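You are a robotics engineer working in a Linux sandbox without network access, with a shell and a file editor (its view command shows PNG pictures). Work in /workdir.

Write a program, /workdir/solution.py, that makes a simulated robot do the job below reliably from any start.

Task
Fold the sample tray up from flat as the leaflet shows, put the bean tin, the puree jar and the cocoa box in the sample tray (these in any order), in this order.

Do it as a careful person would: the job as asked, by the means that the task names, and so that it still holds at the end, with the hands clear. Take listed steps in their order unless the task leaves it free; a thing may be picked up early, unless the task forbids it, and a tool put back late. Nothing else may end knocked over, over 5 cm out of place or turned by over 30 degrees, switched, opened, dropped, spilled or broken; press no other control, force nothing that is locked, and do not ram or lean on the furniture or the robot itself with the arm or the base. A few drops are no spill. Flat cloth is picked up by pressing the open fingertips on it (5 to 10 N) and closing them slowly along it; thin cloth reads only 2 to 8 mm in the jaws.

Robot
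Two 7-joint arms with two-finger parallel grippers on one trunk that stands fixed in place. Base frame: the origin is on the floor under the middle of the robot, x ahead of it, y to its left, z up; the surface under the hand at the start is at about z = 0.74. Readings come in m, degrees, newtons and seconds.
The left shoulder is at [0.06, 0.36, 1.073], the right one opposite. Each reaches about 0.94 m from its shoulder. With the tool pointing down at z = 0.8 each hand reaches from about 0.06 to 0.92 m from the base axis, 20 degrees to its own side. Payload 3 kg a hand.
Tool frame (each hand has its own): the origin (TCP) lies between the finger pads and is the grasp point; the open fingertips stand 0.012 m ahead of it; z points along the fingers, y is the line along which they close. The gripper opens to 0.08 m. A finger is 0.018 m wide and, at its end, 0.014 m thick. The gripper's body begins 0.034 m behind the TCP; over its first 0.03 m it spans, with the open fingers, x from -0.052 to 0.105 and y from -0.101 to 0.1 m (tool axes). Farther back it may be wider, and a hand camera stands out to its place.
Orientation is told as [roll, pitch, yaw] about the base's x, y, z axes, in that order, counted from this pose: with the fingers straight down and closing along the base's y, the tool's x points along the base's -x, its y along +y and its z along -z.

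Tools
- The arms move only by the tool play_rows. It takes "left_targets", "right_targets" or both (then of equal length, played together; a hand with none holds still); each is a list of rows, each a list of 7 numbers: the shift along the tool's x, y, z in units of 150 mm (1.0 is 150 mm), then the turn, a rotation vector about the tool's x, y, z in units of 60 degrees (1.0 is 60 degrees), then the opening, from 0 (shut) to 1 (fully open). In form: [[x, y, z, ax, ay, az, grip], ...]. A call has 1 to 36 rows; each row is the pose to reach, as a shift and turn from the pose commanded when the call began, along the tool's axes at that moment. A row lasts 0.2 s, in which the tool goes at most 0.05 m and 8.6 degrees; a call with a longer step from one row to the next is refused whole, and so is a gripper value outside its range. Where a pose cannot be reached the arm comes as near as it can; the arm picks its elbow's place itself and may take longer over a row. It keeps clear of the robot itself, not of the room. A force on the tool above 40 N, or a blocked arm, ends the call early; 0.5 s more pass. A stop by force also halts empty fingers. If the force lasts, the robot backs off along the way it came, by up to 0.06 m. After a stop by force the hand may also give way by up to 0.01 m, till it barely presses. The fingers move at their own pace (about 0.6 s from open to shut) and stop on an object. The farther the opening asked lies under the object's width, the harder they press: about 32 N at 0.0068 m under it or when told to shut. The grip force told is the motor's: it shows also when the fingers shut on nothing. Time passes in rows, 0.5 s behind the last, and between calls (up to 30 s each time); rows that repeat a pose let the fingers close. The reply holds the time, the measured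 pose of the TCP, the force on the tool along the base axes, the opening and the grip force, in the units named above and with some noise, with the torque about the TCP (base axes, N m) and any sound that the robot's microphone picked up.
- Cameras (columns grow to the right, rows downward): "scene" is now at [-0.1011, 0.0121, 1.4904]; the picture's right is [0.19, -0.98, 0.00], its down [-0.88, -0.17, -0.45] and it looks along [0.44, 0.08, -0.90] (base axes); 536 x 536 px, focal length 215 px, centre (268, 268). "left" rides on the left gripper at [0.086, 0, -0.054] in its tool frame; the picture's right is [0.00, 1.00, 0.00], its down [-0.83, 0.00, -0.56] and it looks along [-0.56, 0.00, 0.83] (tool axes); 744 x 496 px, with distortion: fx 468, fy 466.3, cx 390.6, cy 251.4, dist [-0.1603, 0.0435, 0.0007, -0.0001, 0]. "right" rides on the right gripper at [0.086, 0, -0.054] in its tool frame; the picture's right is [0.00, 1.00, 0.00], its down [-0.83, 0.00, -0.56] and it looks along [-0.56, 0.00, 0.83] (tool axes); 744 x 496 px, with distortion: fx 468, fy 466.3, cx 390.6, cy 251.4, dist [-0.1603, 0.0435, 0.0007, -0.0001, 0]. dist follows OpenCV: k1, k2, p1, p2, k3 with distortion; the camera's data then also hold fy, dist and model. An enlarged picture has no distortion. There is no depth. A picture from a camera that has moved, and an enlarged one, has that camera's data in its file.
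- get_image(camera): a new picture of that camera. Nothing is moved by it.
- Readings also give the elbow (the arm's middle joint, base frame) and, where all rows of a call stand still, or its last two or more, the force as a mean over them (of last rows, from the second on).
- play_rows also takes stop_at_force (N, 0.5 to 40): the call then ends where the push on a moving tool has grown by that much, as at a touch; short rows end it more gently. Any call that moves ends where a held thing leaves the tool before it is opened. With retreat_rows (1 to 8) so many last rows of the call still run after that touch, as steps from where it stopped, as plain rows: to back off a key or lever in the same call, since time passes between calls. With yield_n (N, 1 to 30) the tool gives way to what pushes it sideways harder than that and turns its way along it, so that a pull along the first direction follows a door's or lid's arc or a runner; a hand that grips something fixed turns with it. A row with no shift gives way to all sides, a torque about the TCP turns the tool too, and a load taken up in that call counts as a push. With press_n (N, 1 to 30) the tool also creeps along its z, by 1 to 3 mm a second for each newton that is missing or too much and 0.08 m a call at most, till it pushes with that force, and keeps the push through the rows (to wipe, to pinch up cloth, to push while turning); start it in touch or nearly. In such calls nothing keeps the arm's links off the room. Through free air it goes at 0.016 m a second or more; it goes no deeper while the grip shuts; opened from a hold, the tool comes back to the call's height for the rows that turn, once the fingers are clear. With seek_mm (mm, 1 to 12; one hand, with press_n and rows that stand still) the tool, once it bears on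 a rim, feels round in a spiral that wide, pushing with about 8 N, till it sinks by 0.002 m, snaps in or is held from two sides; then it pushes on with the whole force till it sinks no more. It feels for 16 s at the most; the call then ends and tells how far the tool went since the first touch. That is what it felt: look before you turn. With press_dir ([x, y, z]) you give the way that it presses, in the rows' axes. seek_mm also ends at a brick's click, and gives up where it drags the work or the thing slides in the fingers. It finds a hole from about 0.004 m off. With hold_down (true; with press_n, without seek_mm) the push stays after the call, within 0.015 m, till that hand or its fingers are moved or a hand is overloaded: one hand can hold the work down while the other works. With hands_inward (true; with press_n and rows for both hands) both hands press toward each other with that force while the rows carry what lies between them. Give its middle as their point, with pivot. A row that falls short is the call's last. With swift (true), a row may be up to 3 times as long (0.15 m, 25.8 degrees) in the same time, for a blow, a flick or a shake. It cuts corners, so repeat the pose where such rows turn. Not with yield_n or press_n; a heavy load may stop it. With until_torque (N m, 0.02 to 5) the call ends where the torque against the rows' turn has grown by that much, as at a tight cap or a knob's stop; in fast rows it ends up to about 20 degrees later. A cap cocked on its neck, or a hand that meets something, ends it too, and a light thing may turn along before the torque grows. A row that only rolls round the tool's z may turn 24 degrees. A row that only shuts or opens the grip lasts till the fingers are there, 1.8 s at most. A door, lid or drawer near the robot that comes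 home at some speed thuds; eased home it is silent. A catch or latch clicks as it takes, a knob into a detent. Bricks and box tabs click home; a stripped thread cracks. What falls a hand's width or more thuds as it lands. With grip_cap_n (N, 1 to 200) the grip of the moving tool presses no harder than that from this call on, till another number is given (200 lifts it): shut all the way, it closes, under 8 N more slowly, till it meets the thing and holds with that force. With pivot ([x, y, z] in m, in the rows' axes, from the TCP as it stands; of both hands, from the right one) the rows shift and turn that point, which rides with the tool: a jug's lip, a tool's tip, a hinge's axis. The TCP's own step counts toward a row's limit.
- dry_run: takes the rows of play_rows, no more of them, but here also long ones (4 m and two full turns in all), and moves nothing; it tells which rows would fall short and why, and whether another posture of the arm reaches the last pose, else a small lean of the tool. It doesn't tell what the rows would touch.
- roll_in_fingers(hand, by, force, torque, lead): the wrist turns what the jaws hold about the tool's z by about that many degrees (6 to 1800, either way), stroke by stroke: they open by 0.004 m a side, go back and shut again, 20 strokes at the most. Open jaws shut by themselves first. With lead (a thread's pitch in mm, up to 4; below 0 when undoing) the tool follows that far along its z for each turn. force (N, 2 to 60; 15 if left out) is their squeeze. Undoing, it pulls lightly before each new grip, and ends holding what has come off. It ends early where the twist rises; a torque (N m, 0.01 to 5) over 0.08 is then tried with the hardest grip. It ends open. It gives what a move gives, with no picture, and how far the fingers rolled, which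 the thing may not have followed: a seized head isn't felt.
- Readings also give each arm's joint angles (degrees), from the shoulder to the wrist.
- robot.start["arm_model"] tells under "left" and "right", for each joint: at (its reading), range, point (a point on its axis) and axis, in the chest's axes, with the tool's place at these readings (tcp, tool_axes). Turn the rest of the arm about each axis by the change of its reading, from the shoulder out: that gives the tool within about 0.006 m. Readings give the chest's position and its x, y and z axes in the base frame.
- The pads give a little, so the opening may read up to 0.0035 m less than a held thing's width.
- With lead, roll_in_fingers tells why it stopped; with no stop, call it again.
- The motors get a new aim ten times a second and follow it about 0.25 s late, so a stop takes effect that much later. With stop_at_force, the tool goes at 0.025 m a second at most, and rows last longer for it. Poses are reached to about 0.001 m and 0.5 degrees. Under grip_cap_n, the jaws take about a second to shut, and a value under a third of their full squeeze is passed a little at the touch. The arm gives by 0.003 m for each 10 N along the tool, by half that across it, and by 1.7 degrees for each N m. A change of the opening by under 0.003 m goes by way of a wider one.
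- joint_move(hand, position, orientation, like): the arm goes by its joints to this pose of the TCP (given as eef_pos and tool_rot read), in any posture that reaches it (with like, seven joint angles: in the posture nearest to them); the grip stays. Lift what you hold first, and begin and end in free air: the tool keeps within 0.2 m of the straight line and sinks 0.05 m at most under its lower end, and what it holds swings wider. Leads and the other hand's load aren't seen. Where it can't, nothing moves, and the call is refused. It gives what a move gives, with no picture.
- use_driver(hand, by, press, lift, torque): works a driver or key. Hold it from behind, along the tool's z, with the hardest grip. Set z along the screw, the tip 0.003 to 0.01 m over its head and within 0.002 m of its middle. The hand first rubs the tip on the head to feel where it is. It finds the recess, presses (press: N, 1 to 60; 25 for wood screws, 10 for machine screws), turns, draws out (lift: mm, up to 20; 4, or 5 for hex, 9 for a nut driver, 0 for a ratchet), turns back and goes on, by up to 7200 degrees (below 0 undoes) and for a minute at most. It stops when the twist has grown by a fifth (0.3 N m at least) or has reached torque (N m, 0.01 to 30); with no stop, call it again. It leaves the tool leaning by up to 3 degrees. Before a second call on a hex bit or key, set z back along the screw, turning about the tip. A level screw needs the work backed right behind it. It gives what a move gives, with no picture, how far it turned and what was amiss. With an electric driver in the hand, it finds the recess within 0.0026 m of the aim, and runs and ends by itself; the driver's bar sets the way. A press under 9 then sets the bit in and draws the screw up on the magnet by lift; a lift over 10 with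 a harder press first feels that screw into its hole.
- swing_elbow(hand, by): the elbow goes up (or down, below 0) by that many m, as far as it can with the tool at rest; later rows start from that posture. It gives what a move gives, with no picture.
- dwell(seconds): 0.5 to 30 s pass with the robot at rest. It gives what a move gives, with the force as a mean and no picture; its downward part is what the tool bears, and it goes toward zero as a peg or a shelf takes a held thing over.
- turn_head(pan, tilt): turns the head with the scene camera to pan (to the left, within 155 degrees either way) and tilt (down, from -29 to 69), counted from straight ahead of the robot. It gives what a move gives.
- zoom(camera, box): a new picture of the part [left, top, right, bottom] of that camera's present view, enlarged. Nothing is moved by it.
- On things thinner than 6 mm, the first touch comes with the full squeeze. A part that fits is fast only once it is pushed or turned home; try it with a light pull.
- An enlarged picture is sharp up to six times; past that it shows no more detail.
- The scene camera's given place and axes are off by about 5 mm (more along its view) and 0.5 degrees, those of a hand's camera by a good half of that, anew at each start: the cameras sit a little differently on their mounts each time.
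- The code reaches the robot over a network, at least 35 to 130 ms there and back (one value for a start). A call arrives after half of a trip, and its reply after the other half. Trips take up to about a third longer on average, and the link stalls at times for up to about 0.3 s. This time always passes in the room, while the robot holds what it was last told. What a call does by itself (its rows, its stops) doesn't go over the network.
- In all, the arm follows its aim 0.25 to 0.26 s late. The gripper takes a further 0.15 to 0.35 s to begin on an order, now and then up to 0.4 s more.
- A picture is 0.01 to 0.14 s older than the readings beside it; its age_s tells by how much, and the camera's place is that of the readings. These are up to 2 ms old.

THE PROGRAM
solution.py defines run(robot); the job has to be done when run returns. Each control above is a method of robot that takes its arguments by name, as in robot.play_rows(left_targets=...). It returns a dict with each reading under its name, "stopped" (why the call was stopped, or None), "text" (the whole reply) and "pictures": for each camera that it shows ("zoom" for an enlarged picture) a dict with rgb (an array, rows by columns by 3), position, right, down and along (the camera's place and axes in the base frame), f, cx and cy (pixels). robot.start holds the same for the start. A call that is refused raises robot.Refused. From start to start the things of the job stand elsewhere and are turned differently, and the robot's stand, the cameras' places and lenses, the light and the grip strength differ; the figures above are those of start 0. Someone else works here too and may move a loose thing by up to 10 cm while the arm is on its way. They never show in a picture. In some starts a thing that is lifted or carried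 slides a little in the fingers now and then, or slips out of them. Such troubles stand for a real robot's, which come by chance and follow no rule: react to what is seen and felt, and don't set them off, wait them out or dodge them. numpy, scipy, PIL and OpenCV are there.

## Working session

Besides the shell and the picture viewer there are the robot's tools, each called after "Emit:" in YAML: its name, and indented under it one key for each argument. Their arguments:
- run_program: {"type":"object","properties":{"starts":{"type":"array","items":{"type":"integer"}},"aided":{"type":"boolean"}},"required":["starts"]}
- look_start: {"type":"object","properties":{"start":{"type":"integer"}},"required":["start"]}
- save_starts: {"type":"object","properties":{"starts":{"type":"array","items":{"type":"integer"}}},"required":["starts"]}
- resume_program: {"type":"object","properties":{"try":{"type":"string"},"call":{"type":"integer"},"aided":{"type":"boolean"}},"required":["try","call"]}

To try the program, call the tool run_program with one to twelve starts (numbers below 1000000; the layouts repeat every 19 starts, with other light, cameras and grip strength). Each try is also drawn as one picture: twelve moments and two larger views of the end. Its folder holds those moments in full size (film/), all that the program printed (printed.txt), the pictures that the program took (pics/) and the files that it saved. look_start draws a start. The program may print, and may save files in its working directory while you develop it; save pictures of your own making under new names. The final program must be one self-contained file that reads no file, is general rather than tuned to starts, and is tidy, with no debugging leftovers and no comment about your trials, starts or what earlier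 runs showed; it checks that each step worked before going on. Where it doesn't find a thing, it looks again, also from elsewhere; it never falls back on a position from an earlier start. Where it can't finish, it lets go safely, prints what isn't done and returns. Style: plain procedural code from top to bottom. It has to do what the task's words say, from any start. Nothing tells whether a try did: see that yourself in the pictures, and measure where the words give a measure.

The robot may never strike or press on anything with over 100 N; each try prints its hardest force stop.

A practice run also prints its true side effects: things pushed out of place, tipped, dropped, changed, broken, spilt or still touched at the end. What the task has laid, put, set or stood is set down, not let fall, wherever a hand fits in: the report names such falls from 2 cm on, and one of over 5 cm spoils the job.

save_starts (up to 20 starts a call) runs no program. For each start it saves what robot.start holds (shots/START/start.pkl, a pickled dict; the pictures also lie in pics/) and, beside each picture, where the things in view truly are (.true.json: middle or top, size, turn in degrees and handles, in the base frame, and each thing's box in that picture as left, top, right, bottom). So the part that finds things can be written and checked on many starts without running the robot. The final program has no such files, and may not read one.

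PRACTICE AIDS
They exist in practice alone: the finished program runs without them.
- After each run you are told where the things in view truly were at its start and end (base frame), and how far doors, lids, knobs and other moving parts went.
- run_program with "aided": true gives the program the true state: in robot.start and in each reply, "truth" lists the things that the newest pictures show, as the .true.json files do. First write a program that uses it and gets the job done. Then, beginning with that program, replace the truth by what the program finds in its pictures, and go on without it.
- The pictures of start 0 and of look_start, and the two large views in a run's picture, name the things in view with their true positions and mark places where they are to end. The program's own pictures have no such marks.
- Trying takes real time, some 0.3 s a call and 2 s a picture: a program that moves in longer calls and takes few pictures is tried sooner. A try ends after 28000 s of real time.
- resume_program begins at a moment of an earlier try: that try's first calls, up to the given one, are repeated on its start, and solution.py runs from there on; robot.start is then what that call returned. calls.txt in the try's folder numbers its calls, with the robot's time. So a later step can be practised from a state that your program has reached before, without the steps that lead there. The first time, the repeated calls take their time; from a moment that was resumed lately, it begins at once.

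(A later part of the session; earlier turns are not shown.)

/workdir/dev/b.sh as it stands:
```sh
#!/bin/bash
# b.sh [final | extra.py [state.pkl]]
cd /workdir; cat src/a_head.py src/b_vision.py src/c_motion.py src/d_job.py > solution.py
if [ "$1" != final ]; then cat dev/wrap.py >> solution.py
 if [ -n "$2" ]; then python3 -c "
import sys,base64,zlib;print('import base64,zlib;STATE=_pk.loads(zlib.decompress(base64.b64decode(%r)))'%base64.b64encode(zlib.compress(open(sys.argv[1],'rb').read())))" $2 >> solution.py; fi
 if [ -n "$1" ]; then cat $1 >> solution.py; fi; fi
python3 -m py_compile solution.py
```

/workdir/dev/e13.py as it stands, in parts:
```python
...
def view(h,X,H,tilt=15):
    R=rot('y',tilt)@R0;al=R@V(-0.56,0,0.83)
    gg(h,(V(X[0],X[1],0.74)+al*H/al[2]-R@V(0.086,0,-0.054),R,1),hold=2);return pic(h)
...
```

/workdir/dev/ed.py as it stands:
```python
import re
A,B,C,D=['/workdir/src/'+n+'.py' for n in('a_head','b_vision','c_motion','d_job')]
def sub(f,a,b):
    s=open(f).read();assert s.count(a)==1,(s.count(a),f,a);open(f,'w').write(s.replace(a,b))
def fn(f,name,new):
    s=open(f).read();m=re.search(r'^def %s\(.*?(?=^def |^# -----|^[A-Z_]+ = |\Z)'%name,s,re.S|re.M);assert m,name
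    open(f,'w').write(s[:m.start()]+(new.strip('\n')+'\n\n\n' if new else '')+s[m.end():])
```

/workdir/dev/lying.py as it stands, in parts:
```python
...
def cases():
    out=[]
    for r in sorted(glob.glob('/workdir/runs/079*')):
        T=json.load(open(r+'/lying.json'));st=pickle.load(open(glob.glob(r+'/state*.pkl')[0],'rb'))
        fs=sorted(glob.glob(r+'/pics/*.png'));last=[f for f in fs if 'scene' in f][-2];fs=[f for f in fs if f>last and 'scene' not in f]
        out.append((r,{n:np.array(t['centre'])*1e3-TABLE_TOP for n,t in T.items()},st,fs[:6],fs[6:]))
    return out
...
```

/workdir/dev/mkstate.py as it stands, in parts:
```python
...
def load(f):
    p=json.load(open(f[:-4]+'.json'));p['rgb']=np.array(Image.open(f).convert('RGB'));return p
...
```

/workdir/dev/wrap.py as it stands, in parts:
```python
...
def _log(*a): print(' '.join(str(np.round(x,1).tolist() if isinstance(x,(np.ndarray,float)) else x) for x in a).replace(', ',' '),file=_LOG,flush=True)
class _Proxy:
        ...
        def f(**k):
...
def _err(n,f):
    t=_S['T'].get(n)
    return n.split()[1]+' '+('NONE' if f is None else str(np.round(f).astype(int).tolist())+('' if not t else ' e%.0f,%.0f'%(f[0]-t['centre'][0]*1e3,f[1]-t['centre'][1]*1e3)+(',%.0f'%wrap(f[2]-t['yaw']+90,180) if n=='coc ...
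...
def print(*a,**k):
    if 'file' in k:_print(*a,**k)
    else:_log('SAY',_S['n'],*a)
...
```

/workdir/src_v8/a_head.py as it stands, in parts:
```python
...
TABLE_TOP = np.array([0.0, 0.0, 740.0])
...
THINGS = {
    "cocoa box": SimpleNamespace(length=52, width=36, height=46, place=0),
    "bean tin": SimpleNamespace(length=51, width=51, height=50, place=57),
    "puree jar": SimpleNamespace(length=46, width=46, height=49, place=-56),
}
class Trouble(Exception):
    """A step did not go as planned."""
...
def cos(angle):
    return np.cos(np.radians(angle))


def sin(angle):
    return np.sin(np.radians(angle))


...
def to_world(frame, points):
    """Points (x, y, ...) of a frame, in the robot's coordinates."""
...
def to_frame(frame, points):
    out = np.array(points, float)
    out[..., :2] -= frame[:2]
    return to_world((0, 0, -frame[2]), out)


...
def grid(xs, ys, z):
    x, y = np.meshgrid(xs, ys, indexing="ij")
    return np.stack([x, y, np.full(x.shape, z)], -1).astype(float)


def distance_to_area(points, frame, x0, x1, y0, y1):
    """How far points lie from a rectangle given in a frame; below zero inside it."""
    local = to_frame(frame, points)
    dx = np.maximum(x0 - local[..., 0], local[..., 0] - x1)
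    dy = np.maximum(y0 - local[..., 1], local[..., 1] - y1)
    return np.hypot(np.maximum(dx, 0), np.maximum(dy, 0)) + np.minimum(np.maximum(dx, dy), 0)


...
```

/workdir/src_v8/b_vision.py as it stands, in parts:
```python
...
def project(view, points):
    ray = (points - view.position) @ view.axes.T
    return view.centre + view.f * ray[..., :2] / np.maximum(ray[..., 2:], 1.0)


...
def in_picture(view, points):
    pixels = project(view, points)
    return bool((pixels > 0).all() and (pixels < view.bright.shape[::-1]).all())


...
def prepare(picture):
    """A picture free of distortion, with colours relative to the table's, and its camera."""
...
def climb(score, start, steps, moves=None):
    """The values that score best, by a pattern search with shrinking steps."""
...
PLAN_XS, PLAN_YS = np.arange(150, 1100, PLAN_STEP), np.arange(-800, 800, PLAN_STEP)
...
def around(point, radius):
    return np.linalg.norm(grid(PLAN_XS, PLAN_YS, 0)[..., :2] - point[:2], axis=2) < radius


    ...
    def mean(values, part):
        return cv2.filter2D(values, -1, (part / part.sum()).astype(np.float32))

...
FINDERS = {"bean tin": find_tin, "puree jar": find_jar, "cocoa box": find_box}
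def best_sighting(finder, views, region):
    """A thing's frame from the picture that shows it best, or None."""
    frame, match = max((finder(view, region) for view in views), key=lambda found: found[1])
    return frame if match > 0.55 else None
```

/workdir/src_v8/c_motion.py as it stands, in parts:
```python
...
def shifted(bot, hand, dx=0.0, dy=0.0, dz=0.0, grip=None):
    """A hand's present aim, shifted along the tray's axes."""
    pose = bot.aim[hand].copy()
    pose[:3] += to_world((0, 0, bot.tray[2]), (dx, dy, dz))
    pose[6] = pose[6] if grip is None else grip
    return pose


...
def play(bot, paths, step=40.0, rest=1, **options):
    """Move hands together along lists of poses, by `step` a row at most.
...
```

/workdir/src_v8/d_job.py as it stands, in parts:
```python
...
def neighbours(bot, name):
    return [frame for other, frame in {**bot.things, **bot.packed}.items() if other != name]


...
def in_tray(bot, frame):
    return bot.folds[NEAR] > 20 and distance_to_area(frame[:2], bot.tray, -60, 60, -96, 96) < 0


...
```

View /tmp/a.png

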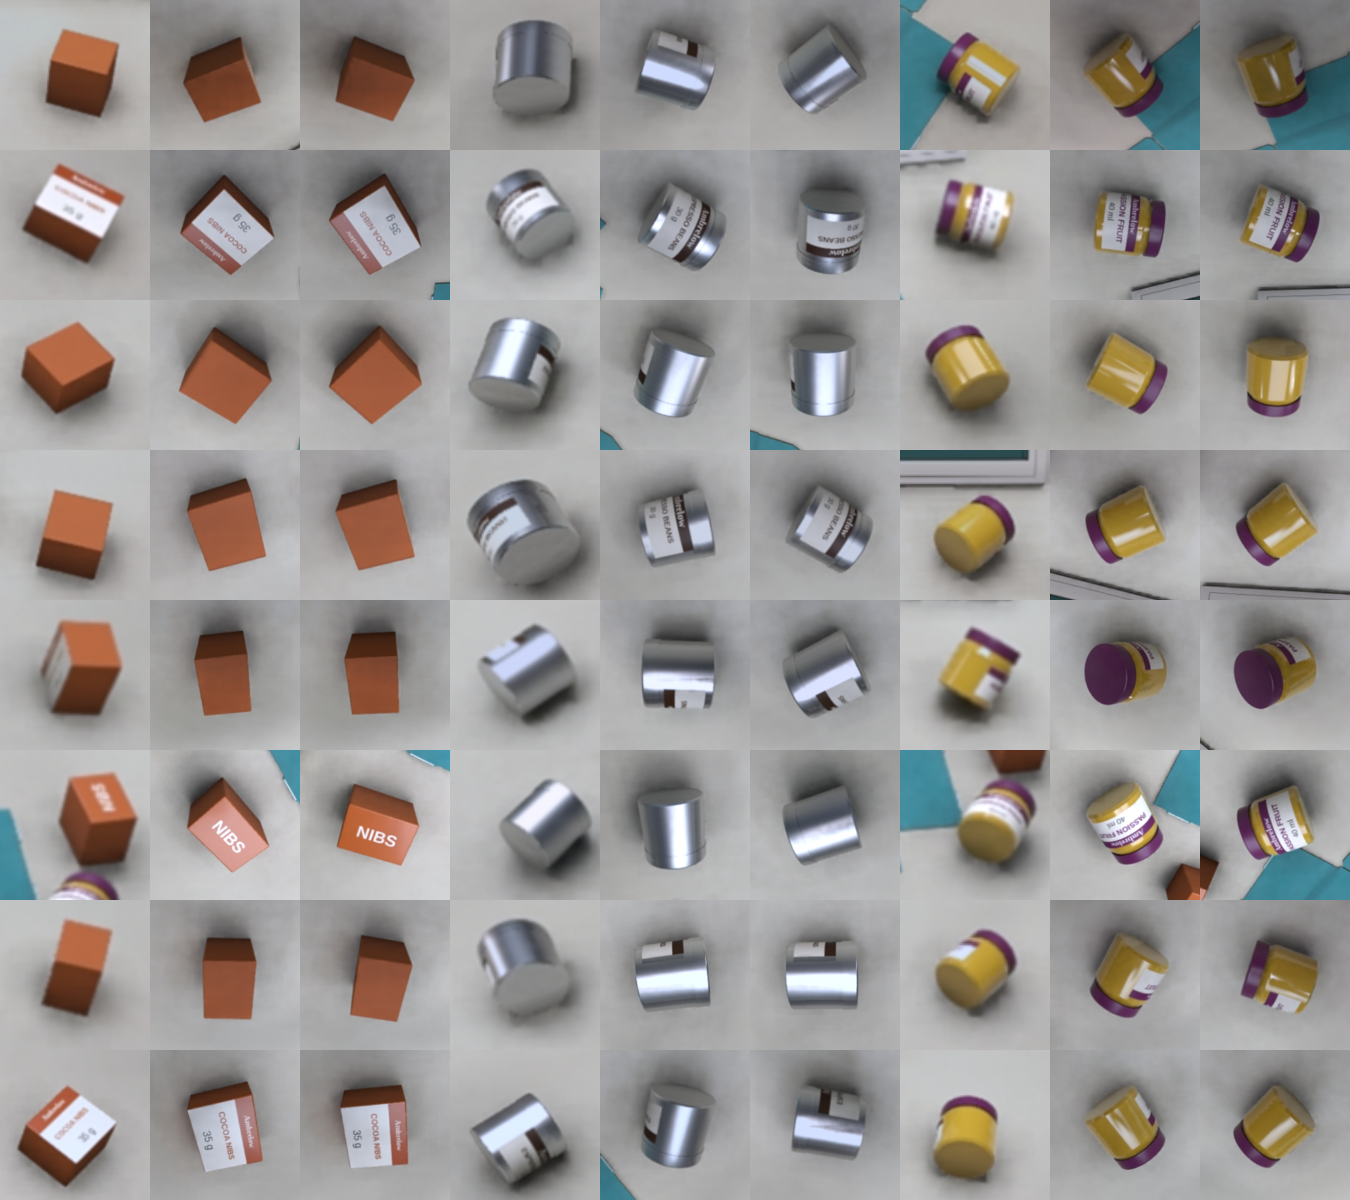

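```bash
cd /workdir; python3 - <<'E'
exec(open('dev/ed.py').read())
fn(B,'find_fallen','''
def resting_shapes(thing):
    """The corners of a thing that stands upright, and of one that lies on each of its sides."""
    if thing.length != thing.width:
        sizes = np.array([thing.width, thing.length, thing.height])
        return [np.array(list(product((-0.5, 0.5), (-0.5, 0.5), (0, 1)))) * np.roll(sizes, k) for k in range(3)]
    radius, angles = thing.width / 2, np.arange(0, 360, 15)
    upright = np.array([(radius * cos(a), radius * sin(a), z) for a in angles for z in (0, thing.height)])
    return [upright, upright[:, [0, 2, 1]] + (0, -thing.height / 2, radius)]


def find_outline(view, region, shape):
    """Where the outline of a convex shape shows best, with a plain ground round it, whatever its colours."""
    image = np.log(view.colour + 0.1)

    def scores(frame, shifts):
        middle = np.array([frame[0], frame[1], 25.0])
        corners = project(view, to_world(frame, shape)) - project(view, middle)
        hull = cv2.convexHull(corners.astype(np.float32))[:, 0]
        hull = np.vstack([hull, hull[:1]])
        along = np.append(0, np.linalg.norm(np.diff(hull, axis=0), axis=1).cumsum())
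        rim = np.stack([np.interp(np.arange(48) * along[-1] / 48, along, hull[:, k]) for k in (0, 1)], -1)
        centres = project(view, middle + shifts)[:, None]
        inside, outside, beyond = (cv2.remap(image, (centres + rim * size).astype(np.float32), None, cv2.INTER_LINEAR,
                                             borderMode=cv2.BORDER_REPLICATE) for size in (0.94, 1.06, 1.18))
        edge, clutter = (np.minimum(abs(step).max(axis=2) / 0.15, 1) for step in (inside - outside, outside - beyond))
        return (edge - 0.5 * clutter).mean(axis=1)

    places = grid(PLAN_XS, PLAN_YS, 0)[::2, ::2][region[::2, ::2] > 0]
    tiles = places[:, :2] // 60
    found = []
    for tile in np.unique(tiles, axis=0):
        spots = places[(tiles == tile).all(axis=1)]
        middle = spots.mean(axis=0)
        for yaw in range(-90, 90, 15) if in_picture(view, middle) else ():
            values = scores((*middle[:2], yaw), spots - middle)
            found.append((values.max(), (*spots[values.argmax(), :2], yaw)))

    def score(frame):
        return scores(frame, np.zeros((1, 3)))[0]

    frames = [climb(score, frame, (4, 2, 1)) for _, frame in sorted(found)[-8:]]
    return max(((frame, score(frame)) for frame in frames), key=lambda fit: fit[1], default=(None, 0.0))
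''')
E
cat > dev/lying2.py <<'E'
import sys,time;sys.path.insert(0,'/workdir/dev')
from lying import *
from multiprocessing import Pool
def tab(st):
    t=dict(st['table']);top=np.unpackbits(t['top'])[:len(PLAN_XS)*len(PLAN_YS)].reshape(len(PLAN_XS),-1)>0
    return top&(to_frame(t['edge'],grid(PLAN_XS,PLAN_YS,0))[...,0]<t['depth'])
def one(c):
    r,T,st,Z,H=c;top=tab(st);out=[];Z=[prepare(load(f)) for f in Z[:3]];H=[prepare(load(f)) for f in H]
    for k,(n,p) in enumerate(T.items()):
        reg=top.copy()
        for o,q in T.items():
            if o!=n:reg&=~around(q,38)
        s=f'{r[-4:]} {n[-3:]}'
        for vs,rg in((Z,reg),([H[2*k]],reg&around(p,160)),([H[2*k+1]],reg&around(p,160))):
            t=time.time();res=[max((find_outline(v,rg,sh) for v in vs),key=lambda f:f[1]) for sh in resting_shapes(THINGS[n])];t=time.time()-t
            b=int(np.argmax([f[1] for f in res]));fp=max(find_outline(v,rg&~around(p,55),resting_shapes(THINGS[n])[1])[1] for v in vs)
            up=max((FINDERS[n](v,rg) for v in vs),key=lambda f:f[1])[1]
            s+=' | %d %s e%.0f y%.0f fp%.0f up%.0f'%(b,'/'.join('%.0f'%(100*f[1]) for f in res),np.linalg.norm(res[b][0][:2]-p[:2]),res[b][0][2]%180,100*fp,100*up)+(' %.0fs'%t if vs is Z else '')
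        out.append(s)
    return out
if __name__=='__main__':
    for l in sorted(sum(Pool(2).map(one,cases()),[]),key=lambda s:s[5:8]):print(l)
E
time OMP_NUM_THREADS=1 python3 dev/lying2.py
```

```text
2020 box | 1 71/89/79 e5 y69 fp60 up85 14s | 1 65/77/74 e3 y69 fp46 up89 | 1 72/81/77 e2 y71 fp37 up92
3013 box | 2 81/67/82 e11 y53 fp55 up49 15s | 2 69/71/74 e1 y56 fp48 up82 | 2 62/71/75 e1 y54 fp43 up80
4000 box | 2 67/66/82 e10 y122 fp46 up87 16s | 2 71/68/75 e1 y120 fp47 up84 | 2 69/67/75 e2 y122 fp53 up83
4002 box | 1 62/84/81 e17 y74 fp64 up77 14s | 2 67/61/78 e2 y162 fp39 up74 | 2 63/56/77 e2 y162 fp43 up81
4003 box | 1 78/80/60 e9 y177 fp53 up97 18s | 1 55/84/60 e3 y176 fp39 up96 | 1 78/86/60 e5 y175 fp56 up96
4005 box | 0 82/78/68 e19 y101 fp53 up98 17s | 0 81/77/65 e2 y99 fp47 up97 | 0 78/71/68 e3 y99 fp45 up98
4008 box | 1 78/83/53 e7 y163 fp54 up98 17s | 1 75/84/52 e2 y160 fp38 up94 | 1 75/83/64 e3 y159 fp50 up95
4009 box | 2 67/69/83 e11 y133 fp69 up86 12s | 2 65/64/77 e3 y132 fp34 up63 | 0 67/64/56 e8 y45 fp45 up68
2020 jar | 1 57/73 e4 y141 fp62 up0 10s | 1 55/74 e1 y139 fp61 up0 | 1 58/71 e1 y139 fp61 up0
3013 jar | 1 61/80 e12 y161 fp57 up0 11s | 1 56/82 e2 y163 fp48 up0 | 1 61/80 e2 y162 fp61 up0
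4000 jar | 1 57/81 e9 y104 fp54 up0 10s | 1 58/77 e1 y105 fp46 up0 | 1 59/80 e1 y102 fp41 up0
4002 jar | 1 59/76 e9 y43 fp63 up0 9s | 1 64/76 e1 y42 fp42 up0 | 1 63/76 e1 y43 fp51 up0
4003 jar | 1 61/65 e13 y61 fp58 up0 11s | 0 67/62 e9 y152 fp40 up69 | 1 62/62 e4 y66 fp44 up62
4005 jar | 1 52/71 e16 y55 fp53 up0 11s | 1 57/74 e4 y59 fp48 up0 | 1 58/70 e1 y55 fp48 up0
4008 jar | 1 59/80 e8 y46 fp56 up0 12s | 1 64/75 e3 y49 fp37 up0 | 1 60/78 e4 y47 fp44 up0
4009 jar | 1 64/80 e16 y76 fp58 up0 8s | 1 59/77 e1 y78 fp35 up0 | 1 58/79 e3 y76 fp51 up0
2020 tin | 1 56/70 e6 y103 fp59 up33 9s | 1 48/68 e6 y103 fp39 up16 | 1 60/72 e5 y103 fp41 up-16
3013 tin | 1 61/66 e10 y130 fp58 up34 10s | 1 50/68 e4 y129 fp60 up-24 | 1 54/60 e7 y129 fp49 up11
4000 tin | 1 54/74 e13 y85 fp54 up26 10s | 1 57/64 e8 y102 fp48 up-11 | 1 55/64 e4 y86 fp43 up-16
4002 tin | 1 57/65 e4 y133 fp61 up10 9s | 1 62/70 e4 y135 fp39 up-6 | 1 60/73 e4 y133 fp39 up-2
4003 tin | 1 59/77 e5 y49 fp53 up46 12s | 1 53/71 e2 y46 fp42 up10 | 1 57/69 e2 y48 fp43 up4
4005 tin | 1 59/79 e15 y56 fp50 up30 11s | 1 53/68 e4 y64 fp46 up0 | 1 56/68 e2 y60 fp51 up17
4008 tin | 1 58/64 e12 y121 fp58 up28 12s | 1 52/65 e2 y121 fp44 up21 | 1 51/66 e1 y125 fp43 up21
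4009 tin | 1 65/66 e23 y122 fp66 up29 8s | 1 56/77 e2 y47 fp49 up-12 | 1 58/69 e2 y45 fp48 up39
real	4m17.827s
user	8m9.485s
sys	0m1.618s
```

```bash
cd /workdir; python3 - <<'E'
exec(open('dev/ed.py').read())
sub(B,'''    image = np.log(view.colour + 0.1)
''','''    image = np.dstack([np.log(view.colour + 0.1), view.teal.astype(np.float32)])
''')
sub(B,'''        edge, clutter = (np.minimum(abs(step).max(axis=2) / 0.15, 1) for step in (inside - outside, outside - beyond))
        return (edge - 0.5 * clutter).mean(axis=1)
''','''        edge, clutter = (np.linalg.norm(step[..., :3], axis=2) for step in (inside - outside, outside - beyond))
        clear = np.clip((edge - 0.7 * clutter) / 0.15, 0, 1)
        return (clear * (1 - inside[..., 3])).mean(axis=1)
''')
sub(B,'''            found.append((values.max(), (*spots[values.argmax(), :2], yaw)))
''','''            if values.max() < 0.25:
                break
            found.append((values.max(), (*spots[values.argmax(), :2], yaw)))
''')
s=open('dev/lying2.py').read()
s=s.replace("s+=' | %d %s e%.0f y%.0f fp%.0f up%.0f'%(b,'/'.join('%.0f'%(100*f[1]) for f in res),np.linalg.norm(res[b][0][:2]-p[:2]),res[b][0][2]%180,100*fp,100*up)","s+=' | %d %s e%.0f y%.0f fp%.0f'%(b,'/'.join('%.0f'%(100*f[1]) for f in res),np.linalg.norm(res[b][0][:2]-p[:2]),res[b][0][2]%180,100*fp)").replace("            up=max((FINDERS[n](v,rg) for v in vs),key=lambda f:f[1])[1]\n","")
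open('dev/lying2.py','w').write(s)
E
time OMP_NUM_THREADS=1 python3 dev/lying2.py
```

```text
2020 box | 1 84/100/100 e7 y69 fp59 3s | 1 88/100/94 e4 y71 fp57 | 1 92/100/95 e2 y75 fp46
3013 box | 0 100/84/100 e8 y145 fp67 4s | 2 87/85/100 e1 y56 fp59 | 2 80/87/90 e5 y143 fp56
4000 box | 2 82/83/100 e10 y121 fp55 4s | 2 77/92/100 e1 y121 fp43 | 2 82/87/100 e1 y123 fp49
4002 box | 1 78/100/100 e18 y73 fp85 3s | 2 79/73/100 e2 y164 fp49 | 2 65/79/100 e2 y162 fp56
4003 box | 1 90/93/78 e12 y0 fp64 4s | 0 100/100/76 e1 y84 fp58 | 0 100/100/76 e1 y84 fp61
4005 box | 0 100/100/79 e19 y100 fp67 5s | 0 100/93/68 e2 y96 fp43 | 0 100/85/87 e2 y101 fp52
4008 box | 0 100/100/65 e15 y69 fp64 4s | 0 100/100/61 e4 y70 fp48 | 0 100/100/60 e4 y70 fp60
4009 box | 2 84/89/100 e11 y133 fp72 3s | 2 75/75/100 e1 y133 fp39 | 2 77/74/100 e0 y133 fp43
2020 jar | 1 68/79 e4 y139 fp58 2s | 1 69/84 e2 y127 fp50 | 1 71/87 e1 y139 fp52
3013 jar | 1 79/90 e12 y161 fp55 2s | 1 76/97 e3 y166 fp46 | 1 72/97 e3 y161 fp46
4000 jar | 1 66/96 e9 y104 fp64 2s | 1 78/100 e1 y104 fp57 | 1 71/96 e2 y103 fp59
4002 jar | 1 79/94 e10 y43 fp74 2s | 1 72/91 e1 y42 fp50 | 1 77/91 e1 y44 fp55
4003 jar | 0 85/80 e6 y146 fp57 3s | 0 75/72 e9 y152 fp61 | 1 75/76 e4 y76 fp51
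4005 jar | 1 78/86 e18 y56 fp71 3s | 1 71/94 e3 y59 fp45 | 1 80/85 e4 y59 fp53
4008 jar | 1 79/96 e7 y45 fp65 3s | 1 78/91 e3 y48 fp43 | 1 61/94 e4 y49 fp27
4009 jar | 1 84/95 e16 y76 fp65 2s | 1 70/95 e1 y77 fp32 | 1 75/95 e1 y76 fp55
2020 tin | 1 68/84 e6 y103 fp59 2s | 1 58/80 e6 y107 fp38 | 1 77/87 e5 y102 fp0
3013 tin | 1 74/83 e7 y43 fp57 3s | 1 71/77 e3 y124 fp57 | 1 67/74 e12 y139 fp56
4000 tin | 1 65/87 e14 y86 fp57 2s | 1 72/89 e5 y84 fp55 | 1 67/74 e4 y83 fp40
4002 tin | 1 68/78 e4 y133 fp75 2s | 1 80/88 e2 y134 fp0 | 1 76/92 e3 y136 fp54
4003 tin | 1 78/92 e5 y44 fp57 3s | 1 66/73 e1 y38 fp22 | 1 72/90 e1 y46 fp0
4005 tin | 1 78/89 e16 y55 fp61 3s | 1 63/89 e5 y68 fp49 | 1 71/84 e8 y57 fp44
4008 tin | 1 69/73 e8 y119 fp65 3s | 1 75/91 e4 y120 fp41 | 1 61/90 e4 y120 fp40
4009 tin | 1 80/92 e24 y41 fp66 2s | 1 72/96 e2 y45 fp45 | 1 71/76 e3 y51 fp32
real	1m4.388s
user	2m3.354s
sys	0m1.849s
```

```bash
cd /workdir; python3 - <<'E'
exec(open('dev/ed.py').read())
F=C if 'def find_thing' in open(C).read() else D
fn(F,'find_thing','''
def find_thing(bot, name, views, region):
    """A thing's frame within a region of the table, or None. One that has slipped may lie on its side."""
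    frame = best_sighting(FINDERS[name], views, region)
    bot.upright[name] = frame is not None
    if name not in bot.slipped:
        return frame
    region = region & (to_frame(bot.table.edge, grid(PLAN_XS, PLAN_YS, 0))[..., 0] < bot.table.depth)
    for other in neighbours(bot, name):
        region = region & ~around(other, 38)
    outline, match, upright = max(((*find_outline(view, region, shape), k == 0) for view in views
                                   for k, shape in enumerate(resting_shapes(THINGS[name]))), key=lambda fit: fit[1:])
    if match < 0.68 or (upright and frame is not None):
        return frame
    bot.upright[name] = upright
    return outline
''')
E
cat > dev/r11.py <<'E'
_carry=carry;_DONE=set();_RNG=np.random.default_rng()
def carry(bot,name,hand,goal):
    if not in_tray(bot,np.array(goal)) or name in _DONE:return _carry(bot,name,hand,goal)
    _DONE.add(name);up=shifted(bot,hand,dz=78);over=up.copy();over[:2]=goal[:2];over[3]=goal[2]
    way=np.linspace(up,over,300);d=distance_to_area(way,bot.tray,-68,68,-104,104);off=_RNG.uniform(-20,20)
    p=way[np.argmin(abs(d-off))];play(bot,{hand:[up,p]},20,1);_log('SAY DROP',name,off,to_frame(bot.tray,p[:3]))
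    play(bot,{hand:[shifted(bot,hand,grip=0.85)]},rest=5);play(bot,{hand:[shifted(bot,hand,dz=40)]});play(bot,{hand:[shifted(bot,hand,grip=0)]},rest=4)
    raise Trouble('dropped on purpose')
_ft=find_thing
def find_thing(bot,name,views,region):
    f=_ft(bot,name,views,region)
    if name in bot.slipped:
        t=_S['T'].get(name);_log('FIND',_S['n'],len(views),_err(name,f),'up' if bot.upright[name] else 'lie','true',to_frame(bot.tray,np.array(t['centre'])*1e3-TABLE_TOP).round(),t['tilt'])
    return f
E
dev/b.sh dev/r11.py
```

```text
(no output)
```

Emit:
run_program:
  starts: [4002,4003,4005,4008,4009,4011,4012,4013]
  aided: true

```text
start 4002: the program ran to its end; ended at 1541 s after 841 calls; force stops 2, the hardest at 40 N; side effects: none; picture: runs/080_start4002/film.png
truly, at the start (base frame, m): sample tray middle [0.377, 0.101, 0.741], turned -115.0 degrees; bean tin middle [0.361, 0.552, 0.765], turned -158.0 degrees; sample tray inside top [0.381, 0.099, 0.742], turned -115.0 degrees; puree jar middle [0.581, -0.111, 0.764], turned 69.0 degrees; cocoa box middle [0.552, -0.237, 0.763], turned 139.0 degrees; sample tray right back ear middle [0.405, -0.059, 0.741], turned to 0.0 degrees (shut 90.0, open 0.0); sample tray back wall middle [0.463, 0.061, 0.741], turned to 0.0 degrees (shut 90.0, open 0.0); sample tray right outer wall middle [0.32, -0.021, 0.741], turned to 0.0 degrees (shut 90.0, open 0.0); sample tray right wall top middle [0.307, -0.049, 0.741], turned to 0.0 degrees (shut 90.0, open 0.0); sample tray right inner wall middle [0.294, -0.076, 0.741], turned to 0.0 degrees (shut 90.0, open 0.0); sample tray left inner wall middle [0.46, 0.278, 0.741], turned to 0.0 degrees (shut 90.0, open 0.0); sample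 tray left wall top middle [0.447, 0.251, 0.741], turned to 0.0 degrees (shut 90.0, open 0.0); leaflet middle [0.755, 0.02, 0.873], turned -92.0 degrees; sample tray left outer wall middle [0.434, 0.223, 0.741], turned to 0.0 degrees (shut 90.0, open 0.0); sample tray left back ear middle [0.518, 0.182, 0.741], turned to 0.0 degrees (shut 90.0, open 0.0); sample tray left front ear middle [0.349, 0.261, 0.741], turned to 0.0 degrees (shut 90.0, open 0.0)
truly, at the end (base frame, m): sample tray middle [0.416, -0.005, 0.741], turned -89.0 degrees; bean tin middle [0.434, 0.483, 0.765], turned -140.0 degrees; sample tray inside top [0.42, -0.005, 0.742], turned -89.0 degrees; puree jar middle [0.415, -0.079, 0.765], turned 179.0 degrees; cocoa box middle [0.417, -0.006, 0.76], turned -179.0 degrees
truly, parts that move: sample tray right back ear turns from 90 (shut) to 0 (open) degrees: 0 at the start, -26.5 to 151.2 on the way, 89.6 at the end; sample tray back wall turns from 90 (shut) to 0 (open) degrees: 0 at the start, 0 to 148.6 on the way, 87.6 at the end; sample tray right outer wall turns from 90 (shut) to 0 (open) degrees: 0 at the start, 0 to 90.6 on the way, 89.5 at the end; sample tray right wall top turns from 90 (shut) to 0 (open) degrees: 0 at the start, -0.3 to 88.5 on the way, 86.9 at the end; sample tray right inner wall turns from 90 (shut) to 0 (open) degrees: 0 at the start, 0 to 136.9 on the way, 92.3 at the end; sample tray left inner wall turns from 90 (shut) to 0 (open) degrees: 0 at the start, -0.1 to 138 on the way, 91.9 at the end; sample tray left wall top turns from 90 (shut) to 0 (open) degrees: 0 at the start, 0 to 88.7 on the way, 87.4 at the end; sample tray left outer wall turns from 90 (shut) to 0 (open) degrees: 0 at the start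, -0.1 to 90.6 on the way, 89.5 at the end

start 4003: the program ran to its end; ended at 1106 s after 529 calls; force stops 0; side effects: none; picture: runs/080_start4003/film.png
truly, at the start (base frame, m): sample tray middle [0.695, 0.114, 0.741], turned -122.0 degrees; bean tin middle [0.614, 0.408, 0.765], turned 163.0 degrees; sample tray inside top [0.699, 0.112, 0.742], turned -122.0 degrees; puree jar middle [0.714, -0.269, 0.764], turned 4.0 degrees; cocoa box middle [0.623, -0.42, 0.763], turned 169.0 degrees; sample tray right inner wall middle [0.591, -0.052, 0.741], turned to 0.0 degrees (shut 90.0, open 0.0); sample tray right back ear middle [0.704, -0.048, 0.741], turned to 0.0 degrees (shut 90.0, open 0.0); sample tray right wall top middle [0.607, -0.027, 0.741], turned to 0.0 degrees (shut 90.0, open 0.0); sample tray right outer wall middle [0.624, 0.0, 0.741], turned to 0.0 degrees (shut 90.0, open 0.0); sample tray front wall middle [0.615, 0.164, 0.741], turned to 0.0 degrees (shut 90.0, open 0.0); sample tray right front ear middle [0.546, 0.05, 0.741], turned to 0.0 degrees (shut 90.0, open 0.0); leaflet middle [0.933, -0.126, 0.873], turned -93.0 degrees; sample tray left front ear middle [0.687, 0.276, 0.741], turned to 0.0 degrees (shut 90.0, open 0.0); sample tray back wall middle [0.775, 0.063, 0.741], turned to 0.0 degrees (shut 90.0, open 0.0); sample tray left outer wall middle [0.766, 0.228, 0.741], turned to 0.0 degrees (shut 90.0, open 0.0); sample tray left wall top middle [0.783, 0.254, 0.741], turned to 0.0 degrees (shut 90.0, open 0.0)
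truly, at the end (base frame, m): sample tray middle [0.575, 0.004, 0.741], turned -91.0 degrees; bean tin middle [0.581, 0.065, 0.767], turned 87.0 degrees; sample tray inside top [0.579, 0.004, 0.742], turned -91.0 degrees; puree jar middle [0.571, -0.055, 0.765], turned -2.0 degrees; cocoa box middle [0.574, 0.006, 0.76], turned 175.0 degrees
truly, parts that move: sample tray right inner wall turns from 90 (shut) to 0 (open) degrees: 0 at the start, 0 to 135.5 on the way, 92.5 at the end; sample tray right back ear turns from 90 (shut) to 0 (open) degrees: 0 at the start, -23.9 to 145 on the way, 89.5 at the end; sample tray right wall top turns from 90 (shut) to 0 (open) degrees: 0 at the start, -0.4 to 88.3 on the way, 86.7 at the end; sample tray right outer wall turns from 90 (shut) to 0 (open) degrees: 0 at the start, 0 to 90.5 on the way, 89.5 at the end; sample tray front wall turns from 90 (shut) to 0 (open) degrees: 0 at the start, 0 to 145.6 on the way, 85.6 at the end; sample tray right front ear turns from 90 (shut) to 0 (open) degrees: 0 at the start, -18 to 149 on the way, 89.5 at the end; sample tray left front ear turns from 90 (shut) to 0 (open) degrees: 0 at the start, -18 to 151.1 on the way, 89.5 at the end; sample tray back wall turns from 90 (shut) to 0 (open) degrees: 0 at the start, 0 to 147.7 on the way, 84.6 at the end

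start 4005: the program ran to its end; ended at 1408 s after 747 calls; force stops 0; side effects: sample tin was dropped, not set down; bean tin was let fall 6 cm into its place; picture: runs/080_start4005/film.png
truly, at the start (base frame, m): sample tray middle [0.69, -0.022, 0.741], turned -87.0 degrees; bean tin middle [0.536, 0.259, 0.765], turned 103.0 degrees; sample tray inside top [0.694, -0.022, 0.742], turned -87.0 degrees; puree jar middle [0.6, -0.26, 0.764], turned -75.0 degrees; cocoa box middle [0.755, -0.298, 0.763], turned -19.0 degrees; sample tray right front ear middle [0.605, -0.16, 0.741], turned to 0.0 degrees (shut 90.0, open 0.0); sample tray right inner wall middle [0.701, -0.218, 0.741], turned to 0.0 degrees (shut 90.0, open 0.0); sample tray right wall top middle [0.699, -0.187, 0.741], turned to 0.0 degrees (shut 90.0, open 0.0); sample tray right outer wall middle [0.697, -0.157, 0.741], turned to 0.0 degrees (shut 90.0, open 0.0); sample tray left front ear middle [0.59, 0.105, 0.741], turned to 0.0 degrees (shut 90.0, open 0.0); sample tray left inner wall middle [0.68, 0.173, 0.741], turned to 0.0 degrees (shut 90.0, open 0.0); sample tray left wall top middle [0.682, 0.143, 0.741], turned to 0.0 degrees (shut 90.0, open 0.0); sample tray left outer wall middle [0.683, 0.112, 0.741], turned to 0.0 degrees (shut 90.0, open 0.0); sample tray front wall middle [0.596, -0.027, 0.741], turned to 0.0 degrees (shut 90.0, open 0.0); sample tray left back ear middle [0.776, 0.115, 0.741], turned to 0.0 degrees (shut 90.0, open 0.0); sample tray right back ear middle [0.79, -0.15, 0.741], turned to 0.0 degrees (shut 90.0, open 0.0)
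truly, at the end (base frame, m): sample tray middle [0.604, -0.002, 0.741], turned -91.0 degrees; bean tin middle [0.594, 0.06, 0.767], turned 0.0 degrees; sample tray inside top [0.608, -0.002, 0.742], turned -91.0 degrees; puree jar middle [0.606, -0.077, 0.765], turned 0.0 degrees; cocoa box middle [0.602, -0.003, 0.76], turned 0.0 degrees
truly, parts that move: sample tray right front ear turns from 90 (shut) to 0 (open) degrees: 0 at the start, -20.5 to 145.1 on the way, 89.5 at the end; sample tray right inner wall turns from 90 (shut) to 0 (open) degrees: 0 at the start, 0 to 133.9 on the way, 92.7 at the end; sample tray right wall top turns from 90 (shut) to 0 (open) degrees: 0 at the start, -0.1 to 88.1 on the way, 86.6 at the end; sample tray right outer wall turns from 90 (shut) to 0 (open) degrees: 0 at the start, 0 to 90.5 on the way, 89.5 at the end; sample tray left front ear turns from 90 (shut) to 0 (open) degrees: 0 at the start, -20.5 to 146.5 on the way, 89.5 at the end; sample tray left inner wall turns from 90 (shut) to 0 (open) degrees: 0 at the start, 0 to 133 on the way, 92 at the end; sample tray left wall top turns from 90 (shut) to 0 (open) degrees: 0 at the start, 0 to 88.5 on the way, 87.2 at the end; sample tray left outer wall turns from 90 (shut) to 0 (open) degrees: 0 at the start, -0.1 to 90.5 on the way, 89.5 at the end

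start 4008: the program ran to its end; ended at 1616 s after 786 calls; force stops 1, the hardest at 40 N; side effects: sample tin was dropped, not set down; sample nibs was dropped, not set down; bean tin was let fall 7 cm into its place; cocoa box was let fall 8 cm into its place; picture: runs/080_start4008/film.png
truly, at the start (base frame, m): sample tray middle [0.468, 0.157, 0.741], turned -108.0 degrees; bean tin middle [0.628, 0.451, 0.765], turned 137.0 degrees; sample tray inside top [0.472, 0.156, 0.742], turned -108.0 degrees; puree jar middle [0.543, -0.155, 0.764], turned -148.0 degrees; cocoa box middle [0.58, -0.276, 0.763], turned 145.0 degrees; sample tray left outer wall middle [0.511, 0.285, 0.741], turned to 0.0 degrees (shut 90.0, open 0.0); sample tray left wall top middle [0.52, 0.314, 0.741], turned to 0.0 degrees (shut 90.0, open 0.0); sample tray left front ear middle [0.422, 0.312, 0.741], turned to 0.0 degrees (shut 90.0, open 0.0); sample tray left inner wall middle [0.53, 0.343, 0.741], turned to 0.0 degrees (shut 90.0, open 0.0); sample tray right back ear middle [0.515, 0.002, 0.741], turned to 0.0 degrees (shut 90.0, open 0.0); sample tray left back ear middle [0.598, 0.254, 0.741], turned to 0.0 degrees (shut 90.0, open 0.0); sample tray front wall middle [0.378, 0.187, 0.741], turned to 0.0 degrees (shut 90.0, open 0.0); sample tray back wall middle [0.558, 0.127, 0.741], turned to 0.0 degrees (shut 90.0, open 0.0); leaflet middle [0.873, -0.017, 0.873], turned -86.0 degrees; sample tray right inner wall middle [0.407, -0.029, 0.741], turned to 0.0 degrees (shut 90.0, open 0.0); sample tray right wall top middle [0.416, 0.0, 0.741], turned to 0.0 degrees (shut 90.0, open 0.0)
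truly, at the end (base frame, m): sample tray middle [0.489, 0.008, 0.741], turned -91.0 degrees; bean tin middle [0.504, 0.075, 0.767], turned 1.0 degrees; sample tray inside top [0.493, 0.008, 0.742], turned -91.0 degrees; puree jar middle [0.491, -0.005, 0.766], turned -39.0 degrees; cocoa box middle [0.526, -0.062, 0.76], turned 179.0 degrees
truly, parts that move: sample tray left outer wall turns from 90 (shut) to 0 (open) degrees: 0 at the start, -0.1 to 90.6 on the way, 89.5 at the end; sample tray left wall top turns from 90 (shut) to 0 (open) degrees: 0 at the start, 0 to 88.4 on the way, 87.1 at the end; sample tray left front ear turns from 90 (shut) to 0 (open) degrees: 0 at the start, -19.9 to 149.9 on the way, 89.6 at the end; sample tray left inner wall turns from 90 (shut) to 0 (open) degrees: 0 at the start, 0 to 138 on the way, 92.2 at the end; sample tray right back ear turns from 90 (shut) to 0 (open) degrees: 0 at the start, -24.7 to 148.9 on the way, 89.5 at the end; sample tray left back ear turns from 90 (shut) to 0 (open) degrees: 0 at the start, -24.7 to 146.5 on the way, 89.5 at the end; sample tray front wall turns from 90 (shut) to 0 (open) degrees: 0 at the start, 0 to 146.3 on the way, 86.4 at the end; sample tray back wall turns from 90 (shut) to 0 (open) degrees: 0 at the start, 0 to 147.9 on the way, 86 at the end

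start 4009: the program ran to its end; ended at 1439 s after 747 calls; force stops 1, the hardest at 40 N; side effects: sample jar was dropped, not set down; puree jar was let fall 5 cm into its place; picture: runs/080_start4009/film.png
truly, at the start (base frame, m): sample tray middle [0.496, 0.041, 0.741], turned 84.0 degrees; bean tin middle [0.476, 0.354, 0.765], turned 27.0 degrees; sample tray inside top [0.492, 0.041, 0.742], turned 84.0 degrees; puree jar middle [0.576, -0.257, 0.764], turned 158.0 degrees; cocoa box middle [0.36, -0.274, 0.763], turned -75.0 degrees; sample tray right wall top middle [0.514, 0.205, 0.741], turned to 0.0 degrees (shut 90.0, open 0.0); sample tray right outer wall middle [0.51, 0.175, 0.741], turned to 0.0 degrees (shut 90.0, open 0.0); sample tray right inner wall middle [0.517, 0.235, 0.741], turned to 0.0 degrees (shut 90.0, open 0.0); sample tray right front ear middle [0.603, 0.163, 0.741], turned to 0.0 degrees (shut 90.0, open 0.0); sample tray right back ear middle [0.418, 0.183, 0.741], turned to 0.0 degrees (shut 90.0, open 0.0); sample tray front wall middle [0.59, 0.031, 0.741], turned to 0.0 degrees (shut 90.0, open 0.0); sample tray back wall middle [0.402, 0.051, 0.741], turned to 0.0 degrees (shut 90.0, open 0.0); leaflet middle [0.806, 0.039, 0.873], turned -94.0 degrees; sample tray left outer wall middle [0.481, -0.093, 0.741], turned to 0.0 degrees (shut 90.0, open 0.0); sample tray left front ear middle [0.574, -0.101, 0.741], turned to 0.0 degrees (shut 90.0, open 0.0); sample tray left back ear middle [0.389, -0.081, 0.741], turned to 0.0 degrees (shut 90.0, open 0.0)
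truly, at the end (base frame, m): sample tray middle [0.45, -0.007, 0.741], turned 95.0 degrees; bean tin middle [0.457, 0.069, 0.767], turned 1.0 degrees; sample tray inside top [0.446, -0.007, 0.742], turned 95.0 degrees; puree jar middle [0.445, -0.062, 0.765], turned -178.0 degrees; cocoa box middle [0.456, -0.005, 0.76], turned 6.0 degrees
truly, parts that move: sample tray right wall top turns from 90 (shut) to 0 (open) degrees: 0 at the start, 0 to 89.1 on the way, 87.7 at the end; sample tray right outer wall turns from 90 (shut) to 0 (open) degrees: 0 at the start, 0 to 90.6 on the way, 89.5 at the end; sample tray right inner wall turns from 90 (shut) to 0 (open) degrees: 0 at the start, 0 to 138.1 on the way, 91.5 at the end; sample tray right front ear turns from 90 (shut) to 0 (open) degrees: 0 at the start, -25.7 to 147.6 on the way, 89.5 at the end; sample tray right back ear turns from 90 (shut) to 0 (open) degrees: 0 at the start, -33.6 to 149.6 on the way, 89.6 at the end; sample tray front wall turns from 90 (shut) to 0 (open) degrees: 0 at the start, 0 to 148.3 on the way, 84.6 at the end; sample tray back wall turns from 90 (shut) to 0 (open) degrees: 0 at the start, 0 to 151.4 on the way, 88.3 at the end; sample tray left outer wall turns from 90 (shut) to 0 (open) degrees: 0 at the start, 0 to 90.6 on the way, 89.5 at the end

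start 4011: the program ran to its end; ended at 1261 s after 628 calls; force stops 0; side effects: none; picture: runs/080_start4011/film.png
truly, at the start (base frame, m): sample tray middle [0.616, -0.098, 0.741], turned -103.0 degrees; bean tin middle [0.512, 0.259, 0.765], turned -135.0 degrees; sample tray inside top [0.62, -0.099, 0.742], turned -103.0 degrees; puree jar middle [0.523, -0.283, 0.766], turned -74.0 degrees; cocoa box middle [0.763, -0.35, 0.763], turned 106.0 degrees; sample tray right inner wall middle [0.573, -0.289, 0.741], turned to 0.0 degrees (shut 90.0, open 0.0); sample tray right front ear middle [0.497, -0.207, 0.741], turned to 0.0 degrees (shut 90.0, open 0.0); sample tray right wall top middle [0.58, -0.259, 0.741], turned to 0.0 degrees (shut 90.0, open 0.0); sample tray right outer wall middle [0.587, -0.229, 0.741], turned to -0.0 degrees (shut 90.0, open 0.0); sample tray left front ear middle [0.555, 0.052, 0.741], turned to 0.0 degrees (shut 90.0, open 0.0); sample tray right back ear middle [0.678, -0.248, 0.741], turned to 0.0 degrees (shut 90.0, open 0.0); sample tray left inner wall middle [0.659, 0.093, 0.741], turned to -0.0 degrees (shut 90.0, open 0.0); sample tray left wall top middle [0.653, 0.063, 0.741], turned to -0.0 degrees (shut 90.0, open 0.0); sample tray left outer wall middle [0.646, 0.033, 0.741], turned to 0.0 degrees (shut 90.0, open 0.0); sample tray front wall middle [0.524, -0.077, 0.741], turned to 0.0 degrees (shut 90.0, open 0.0); sample tray back wall middle [0.709, -0.119, 0.741], turned to -0.0 degrees (shut 90.0, open 0.0)
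truly, at the end (base frame, m): sample tray middle [0.546, 0.001, 0.741], turned -91.0 degrees; bean tin middle [0.55, 0.065, 0.767], turned 178.0 degrees; sample tray inside top [0.55, 0.001, 0.742], turned -91.0 degrees; puree jar middle [0.546, -0.058, 0.765], turned -1.0 degrees; cocoa box middle [0.547, 0.001, 0.768], turned -78.0 degrees
truly, parts that move: sample tray right inner wall turns from 90 (shut) to 0 (open) degrees: 0 at the start, 0 to 136.6 on the way, 92.8 at the end; sample tray right front ear turns from 90 (shut) to 0 (open) degrees: 0 at the start, -24 to 149.1 on the way, 89.6 at the end; sample tray right wall top turns from 90 (shut) to 0 (open) degrees: 0 at the start, 0 to 87.9 on the way, 86.5 at the end; sample tray right outer wall turns from 90 (shut) to 0 (open) degrees: -0 at the start, -0 to 90.5 on the way, 89.5 at the end; sample tray left front ear turns from 90 (shut) to 0 (open) degrees: 0 at the start, -24 to 147.3 on the way, 89.6 at the end; sample tray right back ear turns from 90 (shut) to 0 (open) degrees: 0 at the start, -23.7 to 145.6 on the way, 89.6 at the end; sample tray left inner wall turns from 90 (shut) to 0 (open) degrees: -0 at the start, -0 to 138.3 on the way, 91.6 at the end; sample tray left wall top turns from 90 (shut) to 0 (open) degrees: -0 at the start, -0.2 to 88.9 on the way, 87.6 at the end

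start 4012: the program ran to its end; ended at 1651 s after 938 calls; force stops 7, the hardest at 40 N; side effects: sample jar was dropped, not set down; puree jar was let fall 5 cm into its place; picture: runs/080_start4012/film.png
truly, at the start (base frame, m): sample tray middle [0.467, -0.231, 0.741], turned -80.0 degrees; bean tin middle [0.348, 0.465, 0.765], turned 31.0 degrees; sample tray inside top [0.47, -0.23, 0.742], turned -80.0 degrees; puree jar middle [0.303, -0.216, 0.764], turned -17.0 degrees; cocoa box middle [0.517, 0.074, 0.763], turned -54.0 degrees; leaflet middle [0.798, 0.002, 0.873], turned -93.0 degrees; sample tray right back ear middle [0.582, -0.345, 0.741], turned to 0.0 degrees (shut 90.0, open 0.0); espresso cup middle [0.86, 0.36, 0.768], turned -10.0 degrees; sample tray back wall middle [0.56, -0.214, 0.741], turned to 0.0 degrees (shut 90.0, open 0.0); sample tray right outer wall middle [0.491, -0.363, 0.741], turned to 0.0 degrees (shut 90.0, open 0.0); sample tray right wall top middle [0.496, -0.394, 0.741], turned to 0.0 degrees (shut 90.0, open 0.0); sample tray right inner wall middle [0.502, -0.423, 0.741], turned to 0.0 degrees (shut 90.0, open 0.0); sample tray right front ear middle [0.399, -0.378, 0.741], turned to 0.0 degrees (shut 90.0, open 0.0); sample tray left back ear middle [0.534, -0.084, 0.741], turned to 0.0 degrees (shut 90.0, open 0.0); sample tray front wall middle [0.374, -0.248, 0.741], turned to 0.0 degrees (shut 90.0, open 0.0); sample tray left inner wall middle [0.431, -0.039, 0.741], turned to 0.0 degrees (shut 90.0, open 0.0)
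truly, at the end (base frame, m): sample tray middle [0.439, -0.005, 0.741], turned -89.0 degrees; bean tin middle [0.438, 0.06, 0.767], turned -50.0 degrees; sample tray inside top [0.443, -0.005, 0.742], turned -89.0 degrees; puree jar middle [0.441, -0.066, 0.765], turned 1.0 degrees; cocoa box middle [0.441, 0.0, 0.768], turned -85.0 degrees
truly, parts that move: sample tray right back ear turns from 90 (shut) to 0 (open) degrees: 0 at the start, -22.6 to 148.3 on the way, 89.6 at the end; sample tray back wall turns from 90 (shut) to 0 (open) degrees: 0 at the start, 0 to 147.2 on the way, 87.6 at the end; sample tray right outer wall turns from 90 (shut) to 0 (open) degrees: 0 at the start, 0 to 90.6 on the way, 89.5 at the end; sample tray right wall top turns from 90 (shut) to 0 (open) degrees: 0 at the start, -14.1 to 89.3 on the way, 87.7 at the end; sample tray right inner wall turns from 90 (shut) to 0 (open) degrees: 0 at the start, 0 to 138.6 on the way, 91.5 at the end; sample tray right front ear turns from 90 (shut) to 0 (open) degrees: 0 at the start, -27.1 to 147.5 on the way, 89.6 at the end; sample tray left back ear turns from 90 (shut) to 0 (open) degrees: 0 at the start, -22.6 to 149.6 on the way, 89.6 at the end; sample tray front wall turns from 90 (shut) to 0 (open) degrees: 0 at the start, 0 to 148.8 on the way, 86.6 at the end

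start 4013: the program ran to its end; ended at 1764 s after 879 calls; force stops 1, the hardest at 40 N; side effects: sample tin was dropped, not set down; sample jar was dropped, not set down; sample nibs was dropped, not set down; bean tin was let fall 6 cm into its place; puree jar was let fall 8 cm into its place; cocoa box was let fall 6 cm into its place; picture: runs/080_start4013/film.png
truly, at the start (base frame, m): sample tray middle [0.573, 0.027, 0.741], turned 134.0 degrees; bean tin middle [0.477, 0.397, 0.765], turned -74.0 degrees; sample tray inside top [0.57, 0.024, 0.742], turned 134.0 degrees; puree jar middle [0.669, -0.321, 0.764], turned 1.0 degrees; cocoa box middle [0.602, -0.24, 0.763], turned -51.0 degrees; sample tray right front ear middle [0.547, 0.187, 0.741], turned to 0.0 degrees (shut 90.0, open 0.0); sample tray right wall top middle [0.457, 0.145, 0.741], turned to 0.0 degrees (shut 90.0, open 0.0); sample tray right inner wall middle [0.436, 0.167, 0.741], turned to 0.0 degrees (shut 90.0, open 0.0); sample tray right outer wall middle [0.479, 0.123, 0.741], turned to 0.0 degrees (shut 90.0, open 0.0); sample tray left back ear middle [0.598, -0.133, 0.741], turned to 0.0 degrees (shut 90.0, open 0.0); sample tray front wall middle [0.64, 0.093, 0.741], turned to 0.0 degrees (shut 90.0, open 0.0); sample tray right back ear middle [0.413, 0.057, 0.741], turned to 0.0 degrees (shut 90.0, open 0.0); sample tray back wall middle [0.505, -0.039, 0.741], turned to 0.0 degrees (shut 90.0, open 0.0); sample tray left wall top middle [0.688, -0.092, 0.741], turned to 0.0 degrees (shut 90.0, open 0.0); sample tray left inner wall middle [0.709, -0.114, 0.741], turned to 0.0 degrees (shut 90.0, open 0.0); sample tray left outer wall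 middle [0.666, -0.07, 0.741], turned to 0.0 degrees (shut 90.0, open 0.0)
truly, at the end (base frame, m): sample tray middle [0.555, 0.003, 0.741], turned 90.0 degrees; bean tin middle [0.525, 0.067, 0.767], turned -180.0 degrees; sample tray inside top [0.551, 0.003, 0.742], turned 90.0 degrees; puree jar middle [0.594, -0.143, 0.763], turned 0.0 degrees; cocoa box middle [0.588, -0.068, 0.768], turned 140.0 degrees
truly, parts that move: sample tray right front ear turns from 90 (shut) to 0 (open) degrees: 0 at the start, -18.1 to 145.8 on the way, 89.5 at the end; sample tray right wall top turns from 90 (shut) to 0 (open) degrees: 0 at the start, 0 to 88.3 on the way, 86.9 at the end; sample tray right inner wall turns from 90 (shut) to 0 (open) degrees: 0 at the start, 0 to 138.7 on the way, 92.3 at the end; sample tray right outer wall turns from 90 (shut) to 0 (open) degrees: 0 at the start, -0.1 to 90.7 on the way, 89.5 at the end; sample tray left back ear turns from 90 (shut) to 0 (open) degrees: 0 at the start, -20.4 to 145.8 on the way, 89.5 at the end; sample tray front wall turns from 90 (shut) to 0 (open) degrees: 0 at the start, 0 to 145.7 on the way, 85.8 at the end; sample tray right back ear turns from 90 (shut) to 0 (open) degrees: 0 at the start, -20.4 to 148 on the way, 89.6 at the end; sample tray back wall turns from 90 (shut) to 0 (open) degrees: 0 at the start, 0 to 146.5 on the way, 86.3 at the end
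```

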